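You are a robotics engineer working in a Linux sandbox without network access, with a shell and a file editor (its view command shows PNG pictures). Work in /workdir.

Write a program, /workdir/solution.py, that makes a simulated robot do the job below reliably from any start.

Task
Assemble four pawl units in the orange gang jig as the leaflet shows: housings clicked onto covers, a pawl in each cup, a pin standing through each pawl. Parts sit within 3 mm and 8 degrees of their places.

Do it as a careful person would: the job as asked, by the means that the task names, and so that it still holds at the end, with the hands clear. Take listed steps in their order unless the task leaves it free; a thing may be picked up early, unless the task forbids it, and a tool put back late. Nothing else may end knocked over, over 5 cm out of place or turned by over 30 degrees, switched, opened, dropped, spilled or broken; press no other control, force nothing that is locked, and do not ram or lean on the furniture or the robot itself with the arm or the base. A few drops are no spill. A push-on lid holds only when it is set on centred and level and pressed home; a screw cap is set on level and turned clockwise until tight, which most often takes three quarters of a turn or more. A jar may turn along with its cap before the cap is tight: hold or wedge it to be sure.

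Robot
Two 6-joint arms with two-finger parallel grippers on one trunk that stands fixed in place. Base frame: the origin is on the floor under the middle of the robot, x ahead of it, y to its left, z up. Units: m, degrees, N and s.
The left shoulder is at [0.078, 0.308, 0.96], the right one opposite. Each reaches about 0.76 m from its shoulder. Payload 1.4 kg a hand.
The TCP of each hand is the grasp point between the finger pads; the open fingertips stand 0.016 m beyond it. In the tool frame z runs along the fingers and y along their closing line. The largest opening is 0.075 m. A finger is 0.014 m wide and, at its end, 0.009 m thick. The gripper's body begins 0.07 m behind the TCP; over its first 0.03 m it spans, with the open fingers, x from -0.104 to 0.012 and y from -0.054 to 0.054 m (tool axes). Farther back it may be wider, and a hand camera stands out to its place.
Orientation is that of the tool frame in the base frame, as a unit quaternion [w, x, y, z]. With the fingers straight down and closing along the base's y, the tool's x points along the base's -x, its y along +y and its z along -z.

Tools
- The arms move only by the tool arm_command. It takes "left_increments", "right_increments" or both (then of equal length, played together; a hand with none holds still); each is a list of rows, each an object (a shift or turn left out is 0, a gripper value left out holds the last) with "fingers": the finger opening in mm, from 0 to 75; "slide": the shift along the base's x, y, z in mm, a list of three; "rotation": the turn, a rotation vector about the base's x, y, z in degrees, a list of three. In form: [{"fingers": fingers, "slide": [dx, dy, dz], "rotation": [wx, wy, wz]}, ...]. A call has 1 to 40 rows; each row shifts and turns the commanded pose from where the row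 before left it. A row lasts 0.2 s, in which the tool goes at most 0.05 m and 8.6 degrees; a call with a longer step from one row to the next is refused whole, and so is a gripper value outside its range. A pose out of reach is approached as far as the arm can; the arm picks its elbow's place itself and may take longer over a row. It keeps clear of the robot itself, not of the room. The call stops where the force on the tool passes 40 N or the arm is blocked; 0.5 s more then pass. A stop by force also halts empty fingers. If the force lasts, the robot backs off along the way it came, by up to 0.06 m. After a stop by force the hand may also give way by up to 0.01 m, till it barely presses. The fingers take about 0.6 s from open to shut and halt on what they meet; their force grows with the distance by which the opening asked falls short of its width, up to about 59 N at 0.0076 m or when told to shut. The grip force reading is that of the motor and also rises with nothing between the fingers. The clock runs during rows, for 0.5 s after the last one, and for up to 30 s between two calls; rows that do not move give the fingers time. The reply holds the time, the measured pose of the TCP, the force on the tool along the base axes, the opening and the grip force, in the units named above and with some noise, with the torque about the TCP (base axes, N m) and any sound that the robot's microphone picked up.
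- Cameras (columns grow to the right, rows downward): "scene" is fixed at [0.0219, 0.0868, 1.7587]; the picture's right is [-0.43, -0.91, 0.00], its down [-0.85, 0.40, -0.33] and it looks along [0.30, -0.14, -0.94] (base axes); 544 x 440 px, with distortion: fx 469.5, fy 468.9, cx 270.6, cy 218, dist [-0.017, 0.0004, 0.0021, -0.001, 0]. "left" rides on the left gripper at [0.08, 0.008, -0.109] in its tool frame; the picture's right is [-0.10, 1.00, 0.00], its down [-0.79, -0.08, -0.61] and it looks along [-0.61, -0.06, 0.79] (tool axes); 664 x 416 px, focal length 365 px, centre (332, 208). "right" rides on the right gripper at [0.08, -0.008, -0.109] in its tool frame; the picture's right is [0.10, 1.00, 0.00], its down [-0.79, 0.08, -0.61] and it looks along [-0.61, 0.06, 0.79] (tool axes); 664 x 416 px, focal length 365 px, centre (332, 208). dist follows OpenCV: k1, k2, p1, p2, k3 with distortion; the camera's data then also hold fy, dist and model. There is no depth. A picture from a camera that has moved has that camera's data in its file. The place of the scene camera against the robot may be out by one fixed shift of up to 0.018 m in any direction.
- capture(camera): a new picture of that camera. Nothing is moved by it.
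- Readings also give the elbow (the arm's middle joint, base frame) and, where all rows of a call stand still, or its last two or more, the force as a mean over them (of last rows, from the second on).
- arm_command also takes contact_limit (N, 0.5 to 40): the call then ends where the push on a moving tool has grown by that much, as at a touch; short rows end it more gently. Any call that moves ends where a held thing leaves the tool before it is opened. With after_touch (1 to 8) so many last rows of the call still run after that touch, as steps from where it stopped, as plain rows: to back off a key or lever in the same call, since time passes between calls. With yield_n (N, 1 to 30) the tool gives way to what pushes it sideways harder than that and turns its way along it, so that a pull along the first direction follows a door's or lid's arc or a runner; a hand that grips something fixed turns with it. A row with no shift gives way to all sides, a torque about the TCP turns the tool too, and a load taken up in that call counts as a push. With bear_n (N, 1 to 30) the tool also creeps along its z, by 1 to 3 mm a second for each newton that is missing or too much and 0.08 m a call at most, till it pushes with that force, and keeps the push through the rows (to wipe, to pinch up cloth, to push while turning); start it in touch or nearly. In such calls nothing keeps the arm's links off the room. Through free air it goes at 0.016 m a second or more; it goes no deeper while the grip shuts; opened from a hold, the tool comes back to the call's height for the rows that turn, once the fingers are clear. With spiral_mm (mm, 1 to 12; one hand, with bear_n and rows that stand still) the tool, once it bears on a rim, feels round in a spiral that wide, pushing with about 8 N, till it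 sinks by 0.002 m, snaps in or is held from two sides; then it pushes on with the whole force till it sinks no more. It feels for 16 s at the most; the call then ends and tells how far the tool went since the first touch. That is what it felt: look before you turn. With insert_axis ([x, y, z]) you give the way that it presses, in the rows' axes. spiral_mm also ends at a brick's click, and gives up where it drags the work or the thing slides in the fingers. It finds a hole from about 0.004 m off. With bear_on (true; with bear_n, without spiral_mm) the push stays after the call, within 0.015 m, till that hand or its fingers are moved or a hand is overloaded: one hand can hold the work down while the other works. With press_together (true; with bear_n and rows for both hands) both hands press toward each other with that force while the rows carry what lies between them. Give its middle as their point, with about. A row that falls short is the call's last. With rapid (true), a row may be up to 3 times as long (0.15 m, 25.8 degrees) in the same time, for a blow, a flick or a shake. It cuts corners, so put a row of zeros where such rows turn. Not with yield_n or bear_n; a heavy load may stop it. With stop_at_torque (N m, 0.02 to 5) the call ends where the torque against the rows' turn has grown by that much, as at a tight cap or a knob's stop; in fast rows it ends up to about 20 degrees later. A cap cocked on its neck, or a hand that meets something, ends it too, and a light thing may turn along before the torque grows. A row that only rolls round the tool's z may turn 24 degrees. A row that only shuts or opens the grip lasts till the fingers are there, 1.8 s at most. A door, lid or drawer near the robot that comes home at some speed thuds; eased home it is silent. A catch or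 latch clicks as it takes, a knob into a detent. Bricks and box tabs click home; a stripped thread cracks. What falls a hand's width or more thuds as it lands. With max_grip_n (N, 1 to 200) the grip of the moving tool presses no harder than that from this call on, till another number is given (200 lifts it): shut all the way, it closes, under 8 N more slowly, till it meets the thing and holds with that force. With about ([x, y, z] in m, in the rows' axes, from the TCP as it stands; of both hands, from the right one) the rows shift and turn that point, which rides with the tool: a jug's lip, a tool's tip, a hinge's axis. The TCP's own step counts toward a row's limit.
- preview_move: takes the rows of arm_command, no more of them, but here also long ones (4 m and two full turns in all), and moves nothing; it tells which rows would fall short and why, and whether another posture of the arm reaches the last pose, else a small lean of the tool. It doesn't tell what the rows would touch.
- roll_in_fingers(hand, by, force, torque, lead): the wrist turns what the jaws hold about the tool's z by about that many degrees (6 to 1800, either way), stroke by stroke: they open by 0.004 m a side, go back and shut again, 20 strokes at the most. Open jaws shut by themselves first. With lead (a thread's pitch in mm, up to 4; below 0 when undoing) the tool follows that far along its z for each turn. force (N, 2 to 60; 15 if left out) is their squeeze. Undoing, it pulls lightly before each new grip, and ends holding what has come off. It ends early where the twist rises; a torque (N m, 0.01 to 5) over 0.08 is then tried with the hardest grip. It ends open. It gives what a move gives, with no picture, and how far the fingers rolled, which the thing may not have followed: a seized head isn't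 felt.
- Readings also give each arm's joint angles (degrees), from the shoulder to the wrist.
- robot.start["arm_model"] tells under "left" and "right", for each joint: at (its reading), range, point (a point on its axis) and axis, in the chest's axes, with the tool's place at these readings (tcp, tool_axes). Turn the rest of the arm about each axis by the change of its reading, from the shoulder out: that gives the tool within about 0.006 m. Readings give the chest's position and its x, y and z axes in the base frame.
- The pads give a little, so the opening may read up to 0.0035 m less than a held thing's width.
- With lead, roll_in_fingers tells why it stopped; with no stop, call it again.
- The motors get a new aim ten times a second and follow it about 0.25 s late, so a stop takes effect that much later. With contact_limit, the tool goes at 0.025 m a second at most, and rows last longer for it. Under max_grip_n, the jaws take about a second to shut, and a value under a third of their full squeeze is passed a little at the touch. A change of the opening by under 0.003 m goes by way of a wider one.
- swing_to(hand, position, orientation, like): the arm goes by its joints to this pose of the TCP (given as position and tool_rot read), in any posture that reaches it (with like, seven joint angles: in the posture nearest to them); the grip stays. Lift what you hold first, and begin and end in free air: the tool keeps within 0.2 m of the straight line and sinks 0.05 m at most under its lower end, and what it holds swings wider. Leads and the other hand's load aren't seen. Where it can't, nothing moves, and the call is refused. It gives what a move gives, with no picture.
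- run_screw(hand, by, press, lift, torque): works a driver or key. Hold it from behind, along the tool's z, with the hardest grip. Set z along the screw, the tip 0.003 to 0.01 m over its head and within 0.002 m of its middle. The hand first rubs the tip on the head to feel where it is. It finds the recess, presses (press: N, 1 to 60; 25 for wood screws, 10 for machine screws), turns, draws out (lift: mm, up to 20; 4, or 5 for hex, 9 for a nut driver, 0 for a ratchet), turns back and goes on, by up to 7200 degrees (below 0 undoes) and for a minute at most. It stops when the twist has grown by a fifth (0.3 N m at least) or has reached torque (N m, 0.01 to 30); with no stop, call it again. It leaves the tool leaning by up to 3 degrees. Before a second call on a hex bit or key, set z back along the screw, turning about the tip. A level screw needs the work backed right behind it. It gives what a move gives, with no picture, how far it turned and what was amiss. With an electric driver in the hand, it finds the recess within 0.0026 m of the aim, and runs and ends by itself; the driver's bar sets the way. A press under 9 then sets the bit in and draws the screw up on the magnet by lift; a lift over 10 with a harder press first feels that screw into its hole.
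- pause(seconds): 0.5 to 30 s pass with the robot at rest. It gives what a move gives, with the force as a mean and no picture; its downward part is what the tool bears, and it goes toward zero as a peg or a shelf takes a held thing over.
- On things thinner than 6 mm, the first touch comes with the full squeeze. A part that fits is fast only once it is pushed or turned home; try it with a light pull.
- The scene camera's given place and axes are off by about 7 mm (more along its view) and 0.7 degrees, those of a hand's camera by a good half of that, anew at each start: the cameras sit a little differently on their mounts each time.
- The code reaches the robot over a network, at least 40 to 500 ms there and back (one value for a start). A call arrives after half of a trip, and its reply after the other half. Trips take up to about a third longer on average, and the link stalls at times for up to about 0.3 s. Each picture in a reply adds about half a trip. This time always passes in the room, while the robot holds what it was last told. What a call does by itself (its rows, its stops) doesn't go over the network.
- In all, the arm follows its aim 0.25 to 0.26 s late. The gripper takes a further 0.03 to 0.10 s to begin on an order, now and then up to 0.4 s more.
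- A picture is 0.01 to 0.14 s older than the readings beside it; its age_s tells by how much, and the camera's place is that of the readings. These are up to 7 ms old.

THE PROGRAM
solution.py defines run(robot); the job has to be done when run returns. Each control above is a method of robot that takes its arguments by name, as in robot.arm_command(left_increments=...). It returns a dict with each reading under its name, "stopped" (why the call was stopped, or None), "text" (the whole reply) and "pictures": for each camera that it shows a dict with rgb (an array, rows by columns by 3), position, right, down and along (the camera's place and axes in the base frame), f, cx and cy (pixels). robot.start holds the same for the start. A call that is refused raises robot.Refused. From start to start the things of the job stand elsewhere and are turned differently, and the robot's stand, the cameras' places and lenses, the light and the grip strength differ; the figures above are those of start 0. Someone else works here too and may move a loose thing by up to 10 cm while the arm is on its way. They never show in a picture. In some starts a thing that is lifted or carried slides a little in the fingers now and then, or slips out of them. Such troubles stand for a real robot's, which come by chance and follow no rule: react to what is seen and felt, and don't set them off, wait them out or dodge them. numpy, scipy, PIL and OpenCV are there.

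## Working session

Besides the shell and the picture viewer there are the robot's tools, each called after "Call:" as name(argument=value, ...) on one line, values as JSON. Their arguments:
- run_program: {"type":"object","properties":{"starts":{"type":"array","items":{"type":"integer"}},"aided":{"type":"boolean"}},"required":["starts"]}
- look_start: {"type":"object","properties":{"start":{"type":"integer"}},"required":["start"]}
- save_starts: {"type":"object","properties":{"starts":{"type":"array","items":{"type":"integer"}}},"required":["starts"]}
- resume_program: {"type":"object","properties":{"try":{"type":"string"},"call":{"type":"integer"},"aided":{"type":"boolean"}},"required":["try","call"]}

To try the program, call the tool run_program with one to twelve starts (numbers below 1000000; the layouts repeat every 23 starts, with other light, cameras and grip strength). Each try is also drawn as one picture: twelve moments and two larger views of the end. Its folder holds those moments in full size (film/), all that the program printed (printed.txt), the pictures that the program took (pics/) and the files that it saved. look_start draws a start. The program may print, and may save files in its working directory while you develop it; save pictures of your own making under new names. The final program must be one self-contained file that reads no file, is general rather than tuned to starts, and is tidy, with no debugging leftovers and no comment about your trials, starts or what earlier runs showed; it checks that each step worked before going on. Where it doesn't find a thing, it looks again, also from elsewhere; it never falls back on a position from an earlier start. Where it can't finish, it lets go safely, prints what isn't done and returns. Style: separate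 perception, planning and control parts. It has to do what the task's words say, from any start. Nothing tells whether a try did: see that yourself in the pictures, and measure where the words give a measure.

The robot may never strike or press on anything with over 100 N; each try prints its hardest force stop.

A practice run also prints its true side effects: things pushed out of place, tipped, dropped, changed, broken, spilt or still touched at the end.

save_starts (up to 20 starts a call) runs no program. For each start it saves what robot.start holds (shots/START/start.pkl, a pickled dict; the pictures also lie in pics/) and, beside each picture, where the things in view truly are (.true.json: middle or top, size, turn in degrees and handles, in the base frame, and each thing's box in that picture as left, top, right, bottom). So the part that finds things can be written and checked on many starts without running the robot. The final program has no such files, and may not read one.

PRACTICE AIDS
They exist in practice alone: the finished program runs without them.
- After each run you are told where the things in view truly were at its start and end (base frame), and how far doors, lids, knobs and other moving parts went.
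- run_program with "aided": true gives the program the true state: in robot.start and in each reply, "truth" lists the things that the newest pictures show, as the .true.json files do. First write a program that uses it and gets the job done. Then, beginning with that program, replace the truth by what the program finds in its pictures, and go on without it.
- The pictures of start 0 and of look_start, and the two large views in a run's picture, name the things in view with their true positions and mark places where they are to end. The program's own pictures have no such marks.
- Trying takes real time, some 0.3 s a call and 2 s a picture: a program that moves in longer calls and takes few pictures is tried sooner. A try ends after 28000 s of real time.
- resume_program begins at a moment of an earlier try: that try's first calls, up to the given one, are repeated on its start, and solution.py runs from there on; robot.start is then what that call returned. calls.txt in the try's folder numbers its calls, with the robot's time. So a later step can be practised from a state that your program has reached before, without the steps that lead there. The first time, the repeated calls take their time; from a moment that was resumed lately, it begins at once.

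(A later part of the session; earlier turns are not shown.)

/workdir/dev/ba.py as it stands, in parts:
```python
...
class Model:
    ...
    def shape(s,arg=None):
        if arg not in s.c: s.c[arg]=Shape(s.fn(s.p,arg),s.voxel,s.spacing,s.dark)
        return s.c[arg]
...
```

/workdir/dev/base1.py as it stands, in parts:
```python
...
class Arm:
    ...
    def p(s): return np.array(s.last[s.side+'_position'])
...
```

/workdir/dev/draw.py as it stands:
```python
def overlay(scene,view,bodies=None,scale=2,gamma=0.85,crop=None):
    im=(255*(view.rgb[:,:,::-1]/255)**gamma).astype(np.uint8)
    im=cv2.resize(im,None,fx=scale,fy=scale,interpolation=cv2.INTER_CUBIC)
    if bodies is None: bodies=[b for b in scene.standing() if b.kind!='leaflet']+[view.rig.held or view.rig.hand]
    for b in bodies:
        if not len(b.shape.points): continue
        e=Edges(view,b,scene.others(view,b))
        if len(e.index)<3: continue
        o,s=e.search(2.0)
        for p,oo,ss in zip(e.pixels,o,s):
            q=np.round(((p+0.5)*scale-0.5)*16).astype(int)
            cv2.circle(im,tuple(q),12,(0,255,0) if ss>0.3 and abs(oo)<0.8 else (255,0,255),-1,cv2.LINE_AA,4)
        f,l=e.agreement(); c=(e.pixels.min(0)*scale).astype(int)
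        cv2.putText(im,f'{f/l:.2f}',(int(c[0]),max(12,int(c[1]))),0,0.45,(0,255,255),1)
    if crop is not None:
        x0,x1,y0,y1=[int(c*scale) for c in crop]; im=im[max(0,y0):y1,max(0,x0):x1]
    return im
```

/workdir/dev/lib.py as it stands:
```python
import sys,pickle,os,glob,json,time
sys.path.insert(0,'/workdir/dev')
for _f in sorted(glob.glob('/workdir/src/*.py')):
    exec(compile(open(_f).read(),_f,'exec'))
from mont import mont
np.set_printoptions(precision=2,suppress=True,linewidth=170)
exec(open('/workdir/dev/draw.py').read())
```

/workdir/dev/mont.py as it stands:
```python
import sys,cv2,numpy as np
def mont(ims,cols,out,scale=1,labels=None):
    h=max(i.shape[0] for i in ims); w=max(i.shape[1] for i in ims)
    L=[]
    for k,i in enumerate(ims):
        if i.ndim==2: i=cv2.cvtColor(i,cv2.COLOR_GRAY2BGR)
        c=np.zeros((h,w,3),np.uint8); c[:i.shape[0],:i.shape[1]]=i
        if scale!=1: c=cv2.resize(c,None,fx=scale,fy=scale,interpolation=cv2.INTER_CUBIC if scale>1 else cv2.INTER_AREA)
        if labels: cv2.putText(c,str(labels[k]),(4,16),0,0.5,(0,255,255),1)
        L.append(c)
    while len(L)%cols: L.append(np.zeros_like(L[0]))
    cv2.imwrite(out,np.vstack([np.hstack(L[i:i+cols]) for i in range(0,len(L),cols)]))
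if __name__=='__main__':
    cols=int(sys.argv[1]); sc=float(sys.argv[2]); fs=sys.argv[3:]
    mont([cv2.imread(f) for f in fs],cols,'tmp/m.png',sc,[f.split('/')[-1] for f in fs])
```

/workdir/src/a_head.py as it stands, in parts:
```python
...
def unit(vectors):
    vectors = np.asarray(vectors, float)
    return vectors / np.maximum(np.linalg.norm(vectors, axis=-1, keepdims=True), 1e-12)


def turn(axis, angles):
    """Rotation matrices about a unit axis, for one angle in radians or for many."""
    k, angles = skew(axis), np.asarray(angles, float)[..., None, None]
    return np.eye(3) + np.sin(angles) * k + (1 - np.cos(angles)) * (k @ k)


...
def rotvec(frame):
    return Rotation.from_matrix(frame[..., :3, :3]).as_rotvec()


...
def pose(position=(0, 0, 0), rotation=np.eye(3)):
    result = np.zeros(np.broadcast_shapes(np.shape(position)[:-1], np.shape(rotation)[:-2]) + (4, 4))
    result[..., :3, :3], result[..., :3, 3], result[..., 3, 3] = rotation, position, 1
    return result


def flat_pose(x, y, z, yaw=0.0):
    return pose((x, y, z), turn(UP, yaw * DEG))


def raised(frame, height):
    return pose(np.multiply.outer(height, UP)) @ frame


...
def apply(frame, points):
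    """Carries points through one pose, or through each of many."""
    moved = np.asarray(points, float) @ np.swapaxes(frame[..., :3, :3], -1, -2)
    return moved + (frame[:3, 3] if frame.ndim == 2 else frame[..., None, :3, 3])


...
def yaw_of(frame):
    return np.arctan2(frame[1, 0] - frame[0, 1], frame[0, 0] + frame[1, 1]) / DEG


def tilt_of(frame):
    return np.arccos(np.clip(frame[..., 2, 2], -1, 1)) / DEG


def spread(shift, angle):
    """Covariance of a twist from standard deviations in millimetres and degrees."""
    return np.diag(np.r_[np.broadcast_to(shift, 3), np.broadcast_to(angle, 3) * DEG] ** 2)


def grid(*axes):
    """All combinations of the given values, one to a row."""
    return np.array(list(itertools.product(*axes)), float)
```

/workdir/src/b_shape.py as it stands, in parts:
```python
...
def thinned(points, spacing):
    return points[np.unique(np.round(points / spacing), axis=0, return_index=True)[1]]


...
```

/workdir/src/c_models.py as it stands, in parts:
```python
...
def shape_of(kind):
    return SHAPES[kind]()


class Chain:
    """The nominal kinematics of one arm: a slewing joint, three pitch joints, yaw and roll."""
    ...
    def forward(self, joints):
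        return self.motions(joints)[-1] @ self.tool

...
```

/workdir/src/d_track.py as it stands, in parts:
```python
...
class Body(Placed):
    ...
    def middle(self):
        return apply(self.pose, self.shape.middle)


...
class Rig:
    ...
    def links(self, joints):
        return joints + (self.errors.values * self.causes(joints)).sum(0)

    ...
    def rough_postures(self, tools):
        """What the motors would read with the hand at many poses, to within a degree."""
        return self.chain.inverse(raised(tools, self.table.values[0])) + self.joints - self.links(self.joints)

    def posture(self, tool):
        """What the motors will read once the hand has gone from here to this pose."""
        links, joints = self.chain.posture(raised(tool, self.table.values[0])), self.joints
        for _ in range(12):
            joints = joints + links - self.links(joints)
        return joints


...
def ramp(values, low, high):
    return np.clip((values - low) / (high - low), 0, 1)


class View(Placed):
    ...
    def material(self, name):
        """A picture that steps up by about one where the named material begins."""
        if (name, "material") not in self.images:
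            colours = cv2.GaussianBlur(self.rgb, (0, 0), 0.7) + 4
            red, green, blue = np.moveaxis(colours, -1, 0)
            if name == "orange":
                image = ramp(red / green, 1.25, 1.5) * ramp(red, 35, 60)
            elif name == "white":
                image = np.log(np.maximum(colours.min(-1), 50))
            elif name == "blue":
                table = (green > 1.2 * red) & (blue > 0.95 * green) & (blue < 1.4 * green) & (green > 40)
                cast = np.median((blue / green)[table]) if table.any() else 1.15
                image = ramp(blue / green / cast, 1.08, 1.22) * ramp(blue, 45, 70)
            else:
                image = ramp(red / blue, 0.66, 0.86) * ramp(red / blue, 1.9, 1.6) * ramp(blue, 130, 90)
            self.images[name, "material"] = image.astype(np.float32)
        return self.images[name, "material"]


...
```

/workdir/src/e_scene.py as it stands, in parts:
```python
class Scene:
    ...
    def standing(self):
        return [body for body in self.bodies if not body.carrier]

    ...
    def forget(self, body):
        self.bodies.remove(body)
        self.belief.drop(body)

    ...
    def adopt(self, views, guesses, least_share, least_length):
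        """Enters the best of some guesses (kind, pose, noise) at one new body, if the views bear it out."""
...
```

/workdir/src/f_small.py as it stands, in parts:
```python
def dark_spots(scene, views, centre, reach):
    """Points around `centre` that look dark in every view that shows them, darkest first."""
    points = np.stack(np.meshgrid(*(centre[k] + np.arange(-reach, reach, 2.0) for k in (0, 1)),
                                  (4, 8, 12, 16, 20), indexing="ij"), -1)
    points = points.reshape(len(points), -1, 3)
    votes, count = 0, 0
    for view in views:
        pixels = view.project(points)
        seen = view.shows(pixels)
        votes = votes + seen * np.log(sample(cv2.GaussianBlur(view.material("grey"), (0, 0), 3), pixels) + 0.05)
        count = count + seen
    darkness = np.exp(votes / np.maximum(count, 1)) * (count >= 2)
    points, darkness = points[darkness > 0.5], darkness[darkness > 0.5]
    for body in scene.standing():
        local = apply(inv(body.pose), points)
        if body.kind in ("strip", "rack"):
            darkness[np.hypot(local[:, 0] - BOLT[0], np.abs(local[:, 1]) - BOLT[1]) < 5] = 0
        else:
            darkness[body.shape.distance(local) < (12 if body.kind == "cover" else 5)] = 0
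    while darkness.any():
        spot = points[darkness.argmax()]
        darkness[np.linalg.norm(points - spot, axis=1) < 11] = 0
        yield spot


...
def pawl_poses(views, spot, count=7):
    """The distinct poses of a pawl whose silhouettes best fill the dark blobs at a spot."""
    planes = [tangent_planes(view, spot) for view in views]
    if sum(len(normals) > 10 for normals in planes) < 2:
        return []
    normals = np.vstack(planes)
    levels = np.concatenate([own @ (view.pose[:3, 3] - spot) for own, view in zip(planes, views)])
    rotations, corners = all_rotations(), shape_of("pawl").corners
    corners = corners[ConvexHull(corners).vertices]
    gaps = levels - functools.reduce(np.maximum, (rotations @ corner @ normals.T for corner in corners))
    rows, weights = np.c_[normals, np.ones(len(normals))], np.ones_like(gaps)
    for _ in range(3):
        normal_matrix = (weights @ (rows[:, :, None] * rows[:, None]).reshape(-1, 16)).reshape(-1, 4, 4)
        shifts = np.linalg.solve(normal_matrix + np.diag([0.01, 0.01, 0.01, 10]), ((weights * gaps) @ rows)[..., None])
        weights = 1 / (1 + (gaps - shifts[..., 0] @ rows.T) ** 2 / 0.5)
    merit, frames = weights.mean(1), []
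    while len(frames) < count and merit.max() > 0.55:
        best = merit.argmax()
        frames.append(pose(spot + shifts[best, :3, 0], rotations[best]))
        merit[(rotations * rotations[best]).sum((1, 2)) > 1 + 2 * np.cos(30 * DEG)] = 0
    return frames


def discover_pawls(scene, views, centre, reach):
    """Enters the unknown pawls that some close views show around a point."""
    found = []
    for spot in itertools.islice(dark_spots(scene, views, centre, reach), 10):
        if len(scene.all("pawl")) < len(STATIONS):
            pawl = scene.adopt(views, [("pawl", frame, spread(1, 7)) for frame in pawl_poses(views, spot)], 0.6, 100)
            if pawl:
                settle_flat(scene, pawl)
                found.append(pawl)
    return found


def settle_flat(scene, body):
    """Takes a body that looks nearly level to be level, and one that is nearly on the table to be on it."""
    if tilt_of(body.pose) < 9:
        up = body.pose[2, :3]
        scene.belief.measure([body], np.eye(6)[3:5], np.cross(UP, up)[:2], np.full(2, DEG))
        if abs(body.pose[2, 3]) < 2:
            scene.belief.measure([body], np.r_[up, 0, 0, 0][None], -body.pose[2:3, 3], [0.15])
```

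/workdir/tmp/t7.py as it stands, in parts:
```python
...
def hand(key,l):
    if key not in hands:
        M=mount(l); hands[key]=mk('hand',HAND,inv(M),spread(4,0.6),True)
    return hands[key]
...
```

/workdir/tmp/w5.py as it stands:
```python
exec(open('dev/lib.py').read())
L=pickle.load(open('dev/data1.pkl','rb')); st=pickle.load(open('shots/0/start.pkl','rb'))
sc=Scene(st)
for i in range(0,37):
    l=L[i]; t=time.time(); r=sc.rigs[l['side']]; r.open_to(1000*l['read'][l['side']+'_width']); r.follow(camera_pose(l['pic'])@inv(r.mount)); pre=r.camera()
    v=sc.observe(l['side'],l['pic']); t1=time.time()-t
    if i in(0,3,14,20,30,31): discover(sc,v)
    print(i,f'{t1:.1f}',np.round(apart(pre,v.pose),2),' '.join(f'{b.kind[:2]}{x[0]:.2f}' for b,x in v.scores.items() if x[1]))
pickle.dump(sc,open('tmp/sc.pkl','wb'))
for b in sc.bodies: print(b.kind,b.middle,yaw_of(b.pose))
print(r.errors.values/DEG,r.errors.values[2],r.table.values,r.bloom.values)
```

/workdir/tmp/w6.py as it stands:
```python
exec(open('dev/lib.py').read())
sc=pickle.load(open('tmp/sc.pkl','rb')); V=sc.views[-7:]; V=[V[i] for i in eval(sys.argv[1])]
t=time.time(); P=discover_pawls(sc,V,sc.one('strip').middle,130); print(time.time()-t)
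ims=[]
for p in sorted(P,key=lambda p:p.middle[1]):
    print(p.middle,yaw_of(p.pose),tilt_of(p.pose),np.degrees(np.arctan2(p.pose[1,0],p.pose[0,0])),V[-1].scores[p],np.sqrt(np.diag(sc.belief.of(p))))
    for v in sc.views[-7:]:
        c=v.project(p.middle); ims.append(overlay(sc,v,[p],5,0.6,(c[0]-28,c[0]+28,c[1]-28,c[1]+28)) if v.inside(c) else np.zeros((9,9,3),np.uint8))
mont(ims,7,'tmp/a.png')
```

View /workdir/tmp/b.png

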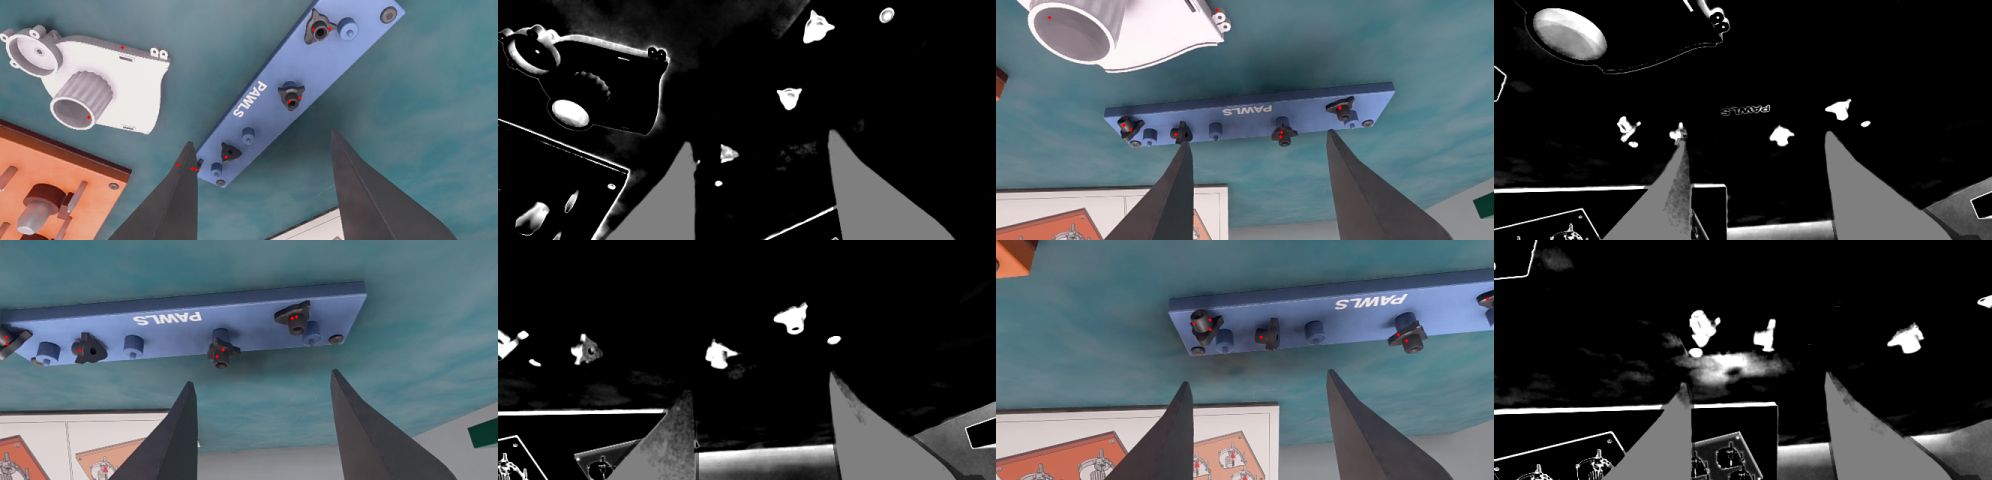

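View /workdir/tmp/a.png

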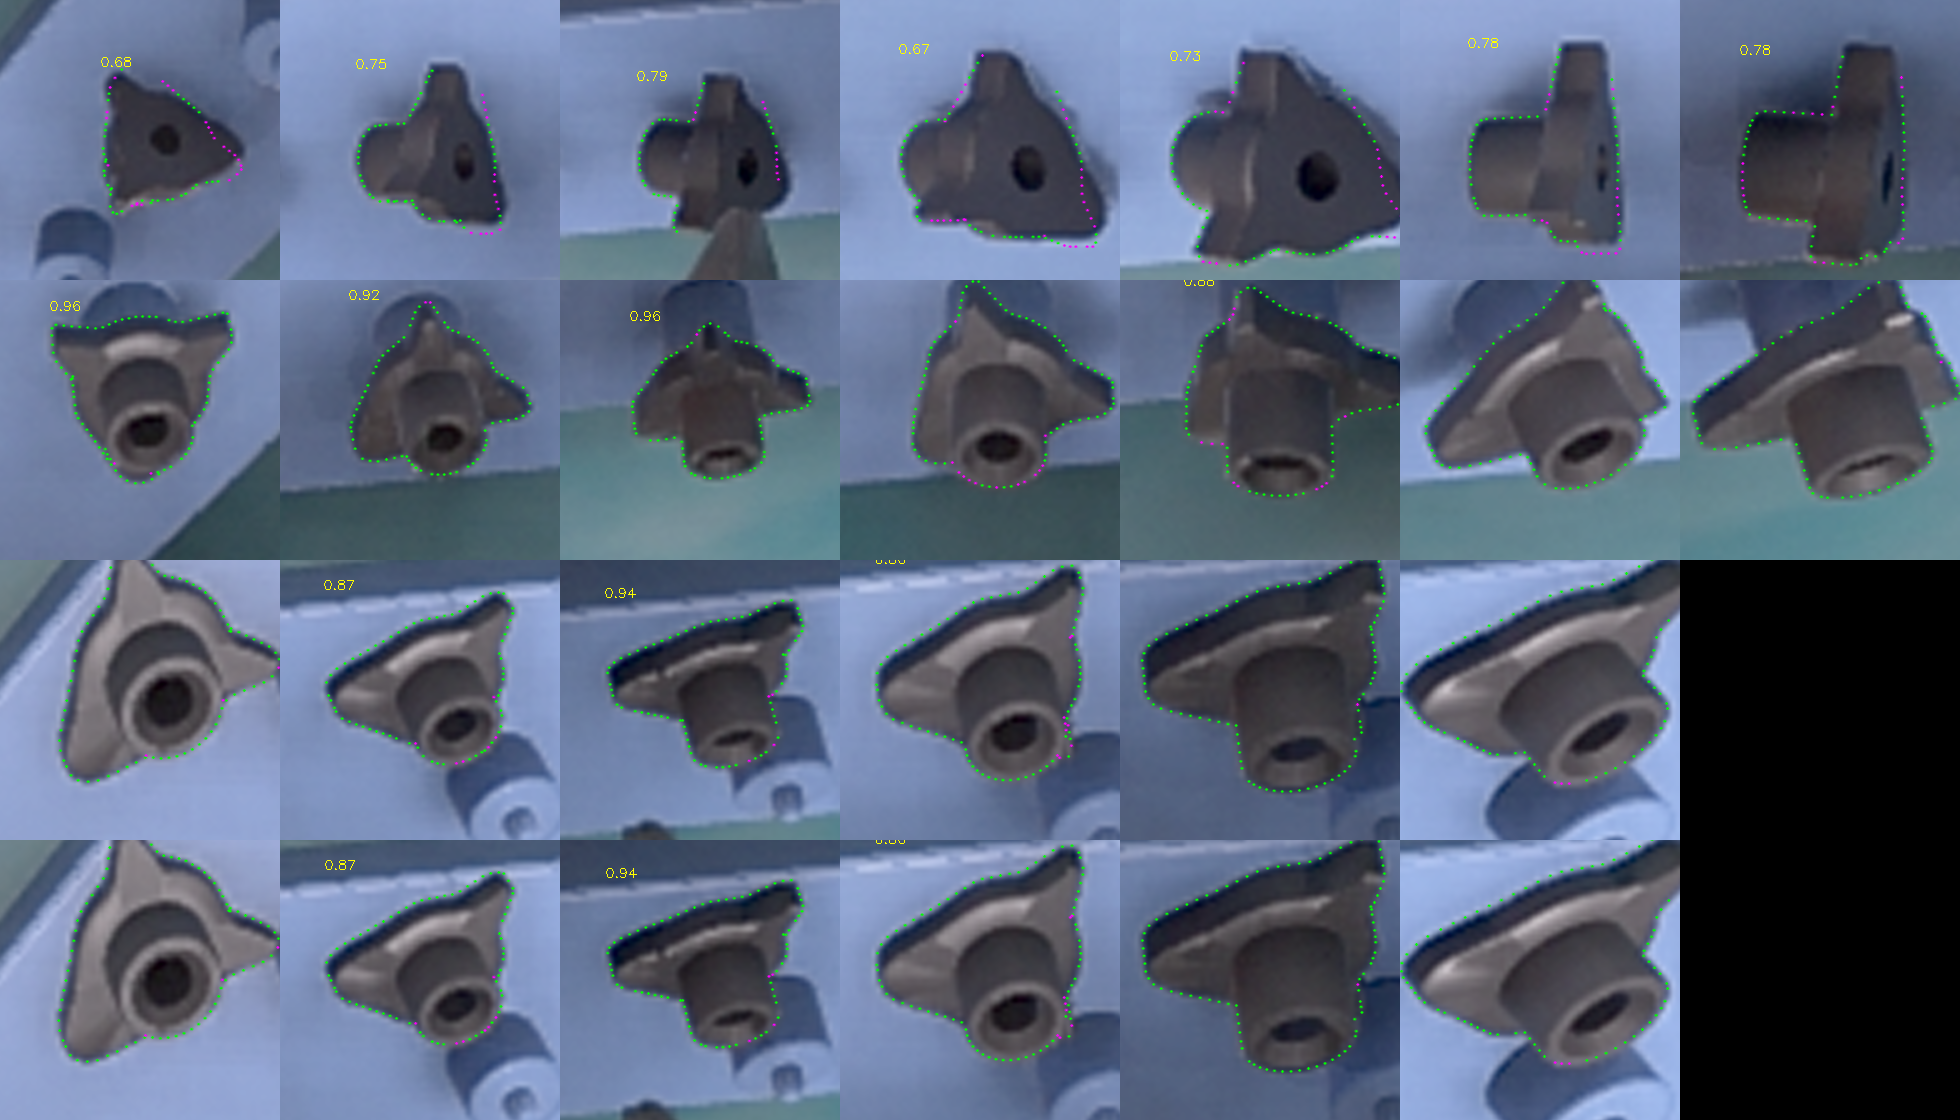

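```bash
cd /workdir && python3 - <<'E'
s=open('/workdir/src/d_track.py').read()
def rep(a,b):
    global s
    assert a in s,a
    s=s.replace(a,b)
rep('''                image = ramp(red / blue, 0.66, 0.86) * ramp(red / blue, 1.9, 1.6) * ramp(blue, 130, 90)
''','''                tint = np.clip(blue - 0.75 * red, 0, 120)
                around = cv2.morphologyEx(tint, cv2.MORPH_CLOSE, np.ones((55, 55), np.uint8))
                image = ramp(tint / (around + 1), 0.36, 0.22) * ramp(red / blue, 1.9, 1.6) * ramp(blue, 140, 100)
''')
open('/workdir/src/d_track.py','w').write(s)
s=open('/workdir/src/f_small.py').read()
rep('(0, 0), 3), pixels)','(0, 0), 5), pixels)')
rep("darkness > 0.5], darkness[darkness > 0.5]","darkness > 0.45], darkness[darkness > 0.45]")
rep("axis=1) < 11] = 0","axis=1) < 9] = 0")
rep("np.diag([0.01, 0.01, 0.01, 10])","np.diag([0.01, 0.01, 0.01, 5])")
a=s.index("def discover_pawls"); b=s.index("def settle_flat")
s=s[:a]+'''def discover_pawls(scene, views, centre, reach):
    """Enters the unknown pawls that some close views show around a point."""
    found = []
    for spot in itertools.islice(dark_spots(scene, views, centre, reach), 14):
        if len(scene.all("pawl")) >= len(STATIONS) or any(np.linalg.norm(p.middle - spot) < 11 for p in found):
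            continue
        rough = scene.adopt(views, [("pawl", frame, spread(1, 7)) for frame in pawl_poses(views, spot)], 0.45, 100)
        if rough:
            scene.forget(rough)
            pawl = scene.adopt(views, [("pawl", rough.pose @ flat_pose(0, 0, 0, spin), spread(0.8, 7))
                                       for spin in (0, 120, 240)], 0.7, 100)
            if pawl and any(np.linalg.norm(p.middle - pawl.middle) < 6 for p in scene.all("pawl") if p is not pawl):
                scene.forget(pawl)
            elif pawl:
                settle_flat(scene, pawl)
                found.append(pawl)
    return found


'''+s[b:]
open('/workdir/src/f_small.py','w').write(s)
E
python3 tmp/w5.py | tail -1; for v in "[0,2,4,6]" "[1,3,5]" "[2,6]" "[0,1,2,3,4,5,6]"; do python3 tmp/w6.py $v | cut -c1-150; done
```

```text
 [-0.01 -0.03 -0.07 -0.08 -0.01 -0.01]] [ 0.88  0.02 -0.13 -0.05  0.46  0.65] [738.38] [0.09 0.1  0.05 0.05 0.   0.05 0.09]
10.603253602981567
[511.54 105.51  13.62] 11.392100265953275 108.5925248828544 -168.97683534421228 (np.float64(0.9355136915865888), np.float64(365.2815993402231)) [0.98 
[529.21 133.7   11.54] -5.933619784283382 107.95055411490888 12.19138267961533 (np.float64(0.90594120112229), np.float64(458.0601680094565)) [2.79 0.8
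[532.39 199.01  20.01] -51.185516864837254 0.2739936159676674 -51.18543432979249 (np.float64(0.9399776056967576), np.float64(518.4278884523266)) [3.35
[520.13 234.7   12.  ] -88.78735030280419 0.09364213564404836 -88.78735610815752 (np.float64(0.9542508319199665), np.float64(453.8845150936155)) [5.04
6.783532619476318
[514.52 112.94  13.54] 10.680485133490642 107.81486358807082 -166.26715697067135 (np.float64(0.9407803130041937), np.float64(377.82860850102264)) [1.1
[531.83 141.44  11.49] -6.545251205100301 108.44636747360565 12.790022818202075 (np.float64(0.9678920234852851), np.float64(373.2364739045556)) [3.14 
[533.9  206.88  19.94] -50.50961560798038 0.13047930054101778 -50.509541389389184 (np.float64(0.9306219450682979), np.float64(374.0817628383859)) [3.8
[521.04 242.4   12.05] -87.787321417904 1.0516725910197036 -87.78566540404866 (np.float64(0.9276741887085422), np.float64(376.34707105531476)) [5.75 1
6.091722726821899
[517.95 120.38  13.42] 13.357790143637914 108.89660629722081 -167.08528310603654 (np.float64(0.9498389186124561), np.float64(270.78695748793496)) [0.7
[534.83 149.23  11.37] -2.7700638584683093 108.21455064183907 14.42480811250569 (np.float64(0.9094255328146672), np.float64(217.08570742172003)) [1.96
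[535.54 214.72  19.95] -49.22151974664038 0.31261349170162794 -49.22161604608897 (np.float64(0.9650671513421827), np.float64(250.95559878088346)) [2.2
[521.75 249.85  12.15] -85.90164737111412 0.21977081695738043 -85.90179725577386 (np.float64(0.9410570823543526), np.float64(155.27516141786057)) [3.4
14.877797603607178
[515.04 114.39  13.62] 11.428160923690502 108.09853845734551 -167.13860947925454 (np.float64(0.9384545466025462), np.float64(733.5487204223824)) [0.78
[532.29 142.9   11.5 ] -5.328840040372626 108.16727425211808 13.162773099923601 (np.float64(0.9312825603162529), np.float64(820.8296626006327)) [2.21 
[534.14 208.29  19.97] -50.17620561958883 0.2576976156712879 -50.176009737978454 (np.float64(0.9357003322886256), np.float64(898.9102210997848)) [2.69
[521.18 243.75  12.02] -87.54147629004818 0.5001941420890785 -87.54121104627072 (np.float64(0.9364267103812998), np.float64(839.0731438132841)) [4.02 
```

```bash
cd /workdir && cat > src/g_plan.py <<'E'


# ============================================================================
# Planning
# ============================================================================

FINGERTIP = 17.6
# The hand behind its fingers as rounded boxes (low corner, high corner, radius): palm, wrist, camera.
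BULK = (((-104, -54, -100), (12, 54, -60), 3), ((-75, -25, -235), (-15, 25, -100), 30),
        ((20, -10, -122), (87, 10, -118), 26))
ROBOT_STAND = (190, 145)
DOWNWARD = np.diag([-1.0, 1, -1])

Grasps = collections.namedtuple("Grasps", "poses widths costs")
Move = collections.namedtuple("Move", "side grasp width goal index")


def hand_rotations(yaws, tilts):
    """Tool axes with level pads; a positive tilt points the fingers away from the camera."""
    return turn(UP, np.multiply(yaws, DEG)) @ turn(LEFT, np.multiply(tilts, -DEG)) @ DOWNWARD


def finger_distance(points, width):
    """Distance of points in the tool's axes from the fingers."""
    levels, *sections = np.transpose(FINGER)
    x, y, z = np.moveaxis(points, -1, 0)
    back, front, _, outer = (np.interp(z, levels, section) for section in sections)
    y = np.abs(y) - width / 2
    gaps = np.array([np.maximum(0.77 * (back - x), x - front), np.maximum(-y, y - outer),
                     np.maximum(z - FINGERTIP, levels[0] - z)])
    return np.linalg.norm(np.maximum(gaps, 0), axis=0)


def hand_distance(points, width):
    boxes = [np.linalg.norm(points - np.clip(points, low, high), axis=-1) - radius for low, high, radius in BULK]
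    return np.min([finger_distance(points, width), *boxes], axis=0)


def hand_corners(width):
    """The hand's outermost points, each with a radius."""
    sections = (*FINGER[1:], (FINGERTIP, *FINGER[-1][1:]))
    fingers = [grid((back, front), np.outer((-1, 1), (width / 2, width / 2 + outer)).ravel(), [z], [0])
               for z, back, front, _, outer in sections]
    table = np.vstack(fingers + [grid(*zip(low, high), [radius]) for low, high, radius in BULK])
    return table[:, :3], table[:, 3]


class Obstacles:
    """The table, the robot's own stand and the bodies that stand on the table."""

    def __init__(self, scene, ignore=()):
        self.bodies = [body for body in scene.standing() if body not in ignore]
        self.margins = [10 * (body.kind == "leaflet") for body in self.bodies]
        self.unseen_leaflet = not scene.one("leaflet")

    def distance(self, points):
        """Distance of points from the nearest obstacle other than the table."""
        nearest = np.linalg.norm(np.maximum(points[..., ::2] - ROBOT_STAND, 0), axis=-1)
        if self.unseen_leaflet:
            nearest = np.minimum(nearest, np.maximum(550 - points[..., 0], points[..., 2] - 290))
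        for body, margin in zip(self.bodies, self.margins):
            nearest = np.minimum(nearest, body.shape.distance(apply(inv(body.pose), points)) - margin)
        return nearest

    def clearance(self, tools, width, load=None):
        """How far the hand stays from everything at each pose, with the points of a load if given."""
        corners, radii = hand_corners(width)
        if load is not None:
            corners, radii = np.r_[corners, load], np.r_[radii, np.zeros(len(load))]
        corners = apply(tools, corners)
        nearest = (np.minimum(self.distance(corners), corners[..., 2]) - radii).min(1)
        for body, margin in zip(self.bodies, self.margins):
            close = (body.shape.distance(apply(inv(body.pose), corners)) - radii).min(1) < 45
            if close.any():
                points = apply(inv(tools[close]) @ body.pose, body.shape.skin).astype(np.float32)
                nearest[close] = np.minimum(nearest[close], hand_distance(points, width).min(1) - margin)
        return nearest


def grasp_family(kind, width, line, yaws, tilts, depths, shifts, purchase):
    """Grasps that pinch a part along a line of contact, as rows (pose, width, cost).

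    For each way of holding the hand and each depth of the fingertips beyond the line's middle, it
    keeps the sideways shift that covers the most of the line without touching the rest of the part.
    """
    line, skin = np.linspace(*line, 15), shape_of(kind).skin
    for yaw, tilt, depth in grid(yaws, tilts, depths):
        rotation = hand_rotations(yaw, tilt)
        poses = pose(line[7], rotation) @ pose(grid(shifts, [0], [depth - FINGERTIP]))
        points = apply(inv(poses), skin[np.linalg.norm(skin - line[7], axis=1) < width / 2 + 40])
        free = np.min([finger_distance(points, width + more).min(1) for more in (1.2, 6, 12)], axis=0) > 0.5
        x, _, z = np.moveaxis(apply(inv(poses), line), -1, 0)
        inset = np.min([FINGERTIP - z, FINGER[-1][2] - x, x - FINGER[-1][1]], axis=0)
        covered = free * ramp(inset, 0, 2).mean(1) * np.linalg.norm(line[-1] - line[0])
        best = np.argmax(covered - 0.01 * np.abs(shifts))
        if covered[best] > 0.35 * purchase:
            yield poses[best], width, 3 * max(0, 1 - covered[best] / purchase)


@functools.cache
def grasps_of(kind):
    around, tilts, shifts = np.arange(0, 360, 15), np.arange(-32, 49, 8), np.arange(-8, 8.1, 1)
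    if kind == "cover":
        rows = [*grasp_family(kind, 2 * BODY_RADIUS, ((0, 0, 12), (1, 0, 18)), (0, 180), tilts, (7,), shifts, 5),
                *((frame, width, cost + 3) for frame, width, cost in grasp_family(
                    kind, 69.7, ((5.8, 0, 12), (5.8, 0, 17)), (90, 270), tilts, (7,), shifts, 4))]
    elif kind == "housing":
        rows = grasp_family(kind, 22.44, ((0, 0, 18), (0, 0, 34)), around, tilts, (6, 9), shifts, 13)
    elif kind == "pawl":
        rows = grasp_family(kind, 7.6, ((0, 0, 3.4), (0, 0, 9.5)), around, np.arange(-120, 121, 10),
                            (-0.5, 1, 2.5), shifts, 3)
    else:
        rows = grasp_family(kind, 4.92, ((0, 0, PIN_LENGTH - 2), (0, 0, PIN_LENGTH)), around, tilts, (5,), shifts, 2)
    return Grasps(*map(np.array, zip(*rows)))


def approach_width(width):
    return min(75, width + (8 if width < 10 else 16))


def release_width(width):
    return min(75, width + (4 if width < 10 else 9))


def reach_costs(rig, tools):
    """What it costs to work at tool poses; infinite where the arm cannot, or cannot lift from there."""
    costs = np.full(tools.shape[:-2], np.inf)
    upright = tools[..., 2, 2] < -0.6
    slack = np.minimum(*(rig.chain.slack(rig.rough_postures(raised(tools[upright], lift))) for lift in (0, 60)))
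    lean = np.arccos(np.clip(-tools[upright][:, 2, 2], -1, 1)) / DEG
    costs[upright] = np.where(slack > 2.5, (lean / 28) ** 2 + (np.maximum(11 - slack, 0) / 5) ** 2, np.inf)
    return costs


class Router:
    """Finds the cheapest way to bring a part to one of some goals, at once or by way of a set-down."""

    SET_DOWN = 4.0

    def __init__(self, scene, part, goals, goal_costs, stages, shunned):
        self.rigs, self.obstacles = scene.rigs, Obstacles(scene, [part])
        self.grasps = grasps_of(part.kind)
        self.count, self.goal_costs = len(self.grasps.poses), np.reshape(goal_costs, (-1, 1))
        self.places = np.concatenate([[part.pose], goals, stages])
        self.goals, self.stages = slice(1, 1 + len(goals)), slice(1 + len(goals), None)
        self.costs = np.full((len(self.places), len(SIDES) * self.count), np.inf)
        self.checked = np.zeros((len(self.places), self.count), bool)
        self.own = np.tile(self.grasps.costs, len(SIDES))
        self._estimate(slice(0, self.goals.stop))
        for side, tool in shunned:
            turned = np.linalg.norm(rotvec(inv(tool) @ part.pose @ self.grasps.poses), axis=1) / DEG
            self.costs[0].reshape(len(SIDES), -1)[SIDES.index(side), turned < 12] += 2

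    def _estimate(self, rows):
        tools = self.places[rows, None] @ self.grasps.poses
        self.costs[rows] = np.hstack([reach_costs(self.rigs[side], tools) for side in SIDES])

    def _check(self, place, ranking):
        """Adds the cost of tight clearance to the likeliest grasps at a place that are still unchecked."""
        ranking = np.where(self.checked[place], np.inf, ranking.reshape(len(SIDES), -1).min(0))
        batch = np.argsort(ranking)[:12]
        for width in set(self.grasps.widths[batch]):
            chosen = batch[np.isfinite(ranking[batch]) & (self.grasps.widths[batch] == width)]
            if len(chosen):
                tools = self.places[place] @ self.grasps.poses[chosen]
                opened = approach_width(width) if place == 0 else release_width(width)
                room = np.min([self.obstacles.clearance(raised(tools, lift), opening) for lift, opening
                               in ((0, width), (0, opened), (8, opened), (22, opened))], axis=0)
                self.costs[place].reshape(len(SIDES), -1)[:, chosen] += \
                    np.where(room > 0.3, 3 * np.exp(-np.maximum(room, 0) / 1.5), np.inf)
                self.checked[place, chosen] = True

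    def _legs(self, staged):
        """The cheapest route by the present estimates: its cost, and its legs as (from, to, option)."""
        picking, placing = self.costs[0] + self.own, self.costs[self.goals] + self.goal_costs
        goal, option = np.unravel_index(np.argmin(picking + placing), placing.shape)
        best = picking[option] + placing[goal, option], [(0, 1 + goal, option)]
        if staged:
            there, onward = picking + self.costs[self.stages], self.costs[self.stages] + self.own + placing.min(0)
            distances = np.linalg.norm(self.places[self.stages, None, :3, 3] - self.places[:2, :3, 3], axis=2)
            totals = there.min(1) + np.minimum(onward.min(1), 50 + distances[:, 1] / 20) + distances.sum(1) / 400
            stage = np.argmin(totals)
            if totals[stage] + self.SET_DOWN < best[0]:
                place, option = self.stages.start + stage, onward[stage].argmin()
                legs = [(0, place, there[stage].argmin()), (place, 1 + placing[:, option].argmin(), option)]
                best = totals[stage] + self.SET_DOWN, legs[:1 + (onward[stage].min() < 50)]
        return best

    def _search(self, staged):
        for _ in range(400):
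            cost, legs = self._legs(staged)
            unchecked = [(place, start, end) for start, end, option in legs for place in (start, end)
                         if not self.checked[place, option % self.count]]
            if not np.isfinite(cost) or not unchecked:
                return cost, legs
            place, start, end = unchecked[0]
            self._check(place, self.costs[start] + self.costs[end] + self.own)
        return np.inf, []

    def first_move(self):
        """The route's first move, with the number of the goal that it ends on, if any; None if there is no way."""
        cost, legs = self._search(False)
        if cost > self.SET_DOWN + 2 and len(self.places) > self.stages.start:
            self._estimate(self.stages)
            cost, legs = self._search(True)
        if not np.isfinite(cost):
            return None
        self.cost, self.legs = cost, legs
        _, end, option = legs[0]
        side, grasp = divmod(option, self.count)
        return Move(SIDES[side], self.grasps.poses[grasp], self.grasps.widths[grasp], self.places[end],
                    end - 1 if end < self.goals.stop else None)


def free_spots(scene, part, outline, count):
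    """Bare places on the table, within an outline that is known to be on it, spread evenly."""
    spots = grid(np.arange(250, 620, 12), np.arange(-480, 480, 12), [9])
    room = Obstacles(scene, [part]).distance(spots) - part.shape.radius
    within = np.array([cv2.pointPolygonTest(outline, tuple(spot[:2]), True) for spot in spots])
    merit, chosen = np.where((room > 6) & (within > 0.7 * part.shape.radius), np.minimum(room, 45), 0), []
    while merit.any() and len(chosen) < count:
        chosen.append(spots[np.argmax(merit - spots[:, 0] / 30 - 1e3 * (merit == 0))] * (1, 1, 0))
        merit[np.linalg.norm(spots[:, :2] - chosen[-1][:2], axis=1) < 55] = 0
    return np.reshape(chosen, (-1, 3))


def resting_poses(part, spots, rotations):
    """The part turned in each way, with its middle over each spot and its lowest point just off the table."""
    frames = pose(rotation=rotations)
    middles = apply(frames, part.shape.middle[None])[:, 0]
    middles[:, 2] = apply(frames, part.shape.corners)[..., 2].min(1) - 0.5
    return pose(spots[:, None] - middles, rotations).reshape(-1, 4, 4)


def plan_move(scene, part, goals, goal_costs, outline, shunned=()):
    """The next move toward a goal. A tipped part is first stood up on the bare table."""
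    spots, yaws = free_spots(scene, part, outline, 14), turn(UP, np.arange(0, 360, 30) * DEG)
    if tilt_of(part.pose) < 12:
        router = Router(scene, part, goals, goal_costs, resting_poses(part, spots, yaws), shunned)
        return router.first_move()
    up = part.pose[2, :3]
    leans = np.array([0, 12, 24, 34])
    leans = leans[leans < tilt_of(part.pose)]
    rotations = (yaws[:, None] @ turn(unit(np.cross(up, UP)), leans * DEG)).reshape(-1, 3, 3)
    spots = spots[np.argsort(np.linalg.norm(spots - part.middle, axis=1) + spots[:, 0])[:5]]
    stages = resting_poses(part, spots, yaws @ part.pose[:3, :3])[:None if tilt_of(part.pose) > 75 else 0]
    costs = np.tile((leans / 20) ** 2, len(spots) * len(yaws))
    move = Router(scene, part, resting_poses(part, spots, rotations), costs, stages, shunned).first_move()
    return move and move._replace(index=None)


def plan_transit(scene, rig, goal):
    """Tool poses by way of which the hand gets to a goal, lifting as little as is safe; None if there are none."""
    obstacles, start = Obstacles(scene), rig.tool()
    load = apply(inv(rig.hand.pose) @ rig.held.pose, thinned(rig.held.shape.skin, 8)) if rig.held else None
    ends = obstacles.clearance(np.array([start, goal]), rig.width, load)
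    shares = np.linspace(0, 1, 13)[:, None]

    def is_clear(tools):
        postures = rig.rough_postures(np.array(tools))
        if rig.chain.slack(postures[1:]).min() < 1:
            return False
        for k, (first, second) in enumerate(zip(postures, postures[1:])):
            path = rig.rough_tools(first + shares * (second - first))
            needed = np.minimum(12, np.minimum(*(end - 1 + 0.15 * np.linalg.norm(path[:, :3, 3] - tool[:3, 3], axis=1)
                                                 for end, tool in zip(ends, (start, goal)))))
            if (obstacles.clearance(path, rig.width, load) < needed).any():
                return False
        return True

    for detour in ([], [parking_pose(rig, 330, 0.6)]):
        for height in (0, 60, 85, 110, 140, 180):
            lifted = [raised(tool, height - tool[2, 3]) if height > tool[2, 3] + 3 else None for tool in (start, goal)]
            tools = [tool for tool in (lifted[0], *detour, lifted[1], goal) if tool is not None]
            if is_clear([start, *tools]):
                return tools
    return None


def parking_pose(rig, ahead=270, aside=1.55):
    """A high pose on the arm's own side."""
    return pose((ahead, aside * rig.chain.points[0, 1], 240), DOWNWARD)


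def plan_view(scene, rig, target, distance, yaw=0, tilt=0, avoid=()):
    """The cost and the tool pose of a view of a point, as near as may be to a wanted yaw and tilt.

    The point shows just above the fingertips. Directions near those in `avoid` cost more.
    """
    options = grid(np.arange(-150, 151, 15), np.arange(-30, 41, 10), distance * np.array([1, 1.15, 1.35, 1.7]))
    rotations = hand_rotations(options[:, 0], options[:, 1])
    camera = inv(rig.hand.pose)
    sight = rotations @ camera[:3, :3] @ unit((0, -0.29, 1))
    tools = pose(target - options[:, 2:] * sight - rotations @ camera[:3, 3], rotations)
    slack = rig.chain.slack(rig.rough_postures(tools))
    costs = ((options[:, 0] - yaw) / 40) ** 2 + ((options[:, 1] - tilt) / 20) ** 2 \
        + 6 * (options[:, 2] / distance - 1) + (np.maximum(10 - slack, 0) / 5) ** 2
    for direction in avoid:
        costs += 6 * ramp(sight @ direction, np.cos(28 * DEG), 1)
    costs[slack < 3] = np.inf
    obstacles = Obstacles(scene)
    for batch in np.array_split(np.argsort(costs)[:np.isfinite(costs).sum()], 30):
        if len(batch):
            rays = target - np.linspace(25, 120, 20)[:, None] * sight[batch, None]
            good = (obstacles.clearance(tools[batch], rig.width) > 14) & (obstacles.distance(rays).min(1) > 4)
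            if good.any():
                return costs[batch[good][0]], tools[batch[good][0]]
    return np.inf, None
E
python3 - <<'E'
s=open('/workdir/src/d_track.py').read()
s=s.replace('''    def posture(self, tool):
        """What the motors will''','''    def rough_tools(self, postures):
        return raised(self.chain.forward(postures - self.joints + self.links(self.joints)), -self.table.values[0])

    def posture(self, tool):
        """What the motors will''')
open('/workdir/src/d_track.py','w').write(s)
E
cat > tmp/w8.py <<'E'
exec(open('dev/lib.py').read())
for k in('cover','housing','pawl','pin'):
    t=time.time(); g=grasps_of(k); print(k,len(g.poses),round(time.time()-t,1),np.percentile(g.costs,[10,50,90]),len(shape_of(k).skin))
    if k=='cover':
        for p,w,c in zip(*g): print('  ',round(yaw_of(p@pose(rotation=DOWNWARD))),round(float(tilt_of(p@pose(rotation=DOWNWARD)))),apply(p,(0,0,FINGERTIP)),w,round(c,2))
st=pickle.load(open('shots/3/start.pkl','rb')); c=Chain(st,'left'); print(apply(inv(c.tool),c.points), c.points)
print(len(shape_of('jig').skin),len(shape_of('leaflet').skin))
E
python3 tmp/w8.py
```

```text
cover 38 0.4 [0. 3. 3.] 688
   0 8 [-2.49  0.    7.51] 58.06 0
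   0 16 [-0.45  0.    7.44] 58.06 0
   0 24 [1.52 0.   7.79] 58.06 0
   0 32 [3.36 0.   8.53] 58.06 0
   0 40 [5.   0.   9.64] 58.06 0
   0 48 [5.03 0.   9.57] 58.06 0
   180 32 [ 4.21 -0.    9.06] 58.06 0
   180 24 [ 3.35 -0.    8.61] 58.06 0
   180 16 [ 2.43 -0.    8.27] 58.06 0
   180 8 [ 1.47 -0.    8.07] 58.06 0
   180 0 [0.5 0.  8. ] 58.06 0
   180 8 [-0.47  0.    8.07] 58.06 0
   180 16 [-1.43  0.    8.27] 58.06 0
   180 24 [-2.35  0.    8.61] 58.06 0
   180 32 [-4.06  0.    9.59] 58.06 0
   180 40 [-5.53  0.   10.92] 58.06 0
   180 48 [-6.71  0.   12.55] 58.06 0
   90 24 [ 5.8  -5.59  9.33] 69.7 3
   90 16 [ 5.8  -1.93  7.77] 69.7 3
   90 8 [ 5.8  -0.97  7.57] 69.7 3
   90 0 [5.8 0.  7.5] 69.7 3
   90 8 [5.8  0.97 7.57] 69.7 3
   90 16 [5.8  1.93 7.77] 69.7 3
   90 24 [5.8  2.85 8.11] 69.7 3
   90 32 [5.8  3.71 8.56] 69.7 3
   90 40 [5.8  4.5  9.14] 69.7 3
   90 48 [5.8  5.2  9.82] 69.7 3
   -90 32 [5.8  3.71 8.56] 69.7 3
   -90 24 [5.8  2.85 8.11] 69.7 3
   -90 16 [5.8  1.93 7.77] 69.7 3
   -90 8 [5.8  0.97 7.57] 69.7 3
   -90 0 [5.8 0.  7.5] 69.7 3
   -90 8 [ 5.8  -0.97  7.57] 69.7 3
   -90 16 [ 5.8  -1.93  7.77] 69.7 3
   -90 24 [ 5.8  -2.85  8.11] 69.7 3
   -90 32 [ 5.8  -3.71  8.56] 69.7 3
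   -90 40 [ 5.8  -4.5   9.14] 69.7 3
   -90 48 [ 5.8  -5.2   9.82] 69.7 3
housing 528 5.4 [0.   0.   0.07] 1418
pawl 1175 3.3 [0.   0.   1.56] 204
pin 264 0.3 [0. 0. 0.] 81
[[ 280.07  100.11   56.05]
 [ 260.93   93.97   15.2 ]
 [ 197.44   73.04 -240.22]
 [ -43.86   -0.45 -240.27]
 [ -81.72  -11.51 -166.27]
 [ -43.98   -0.02 -130.97]] [[  60.16  299.89  919.1 ]
 [  79.26  293.98  960.  ]
 [ 142.55  274.67 1215.6 ]
 [ 383.74  200.82 1216.3 ]
 [ 421.64  189.22 1142.4 ]
 [ 383.94  200.52 1107.  ]]
3680 1154
```

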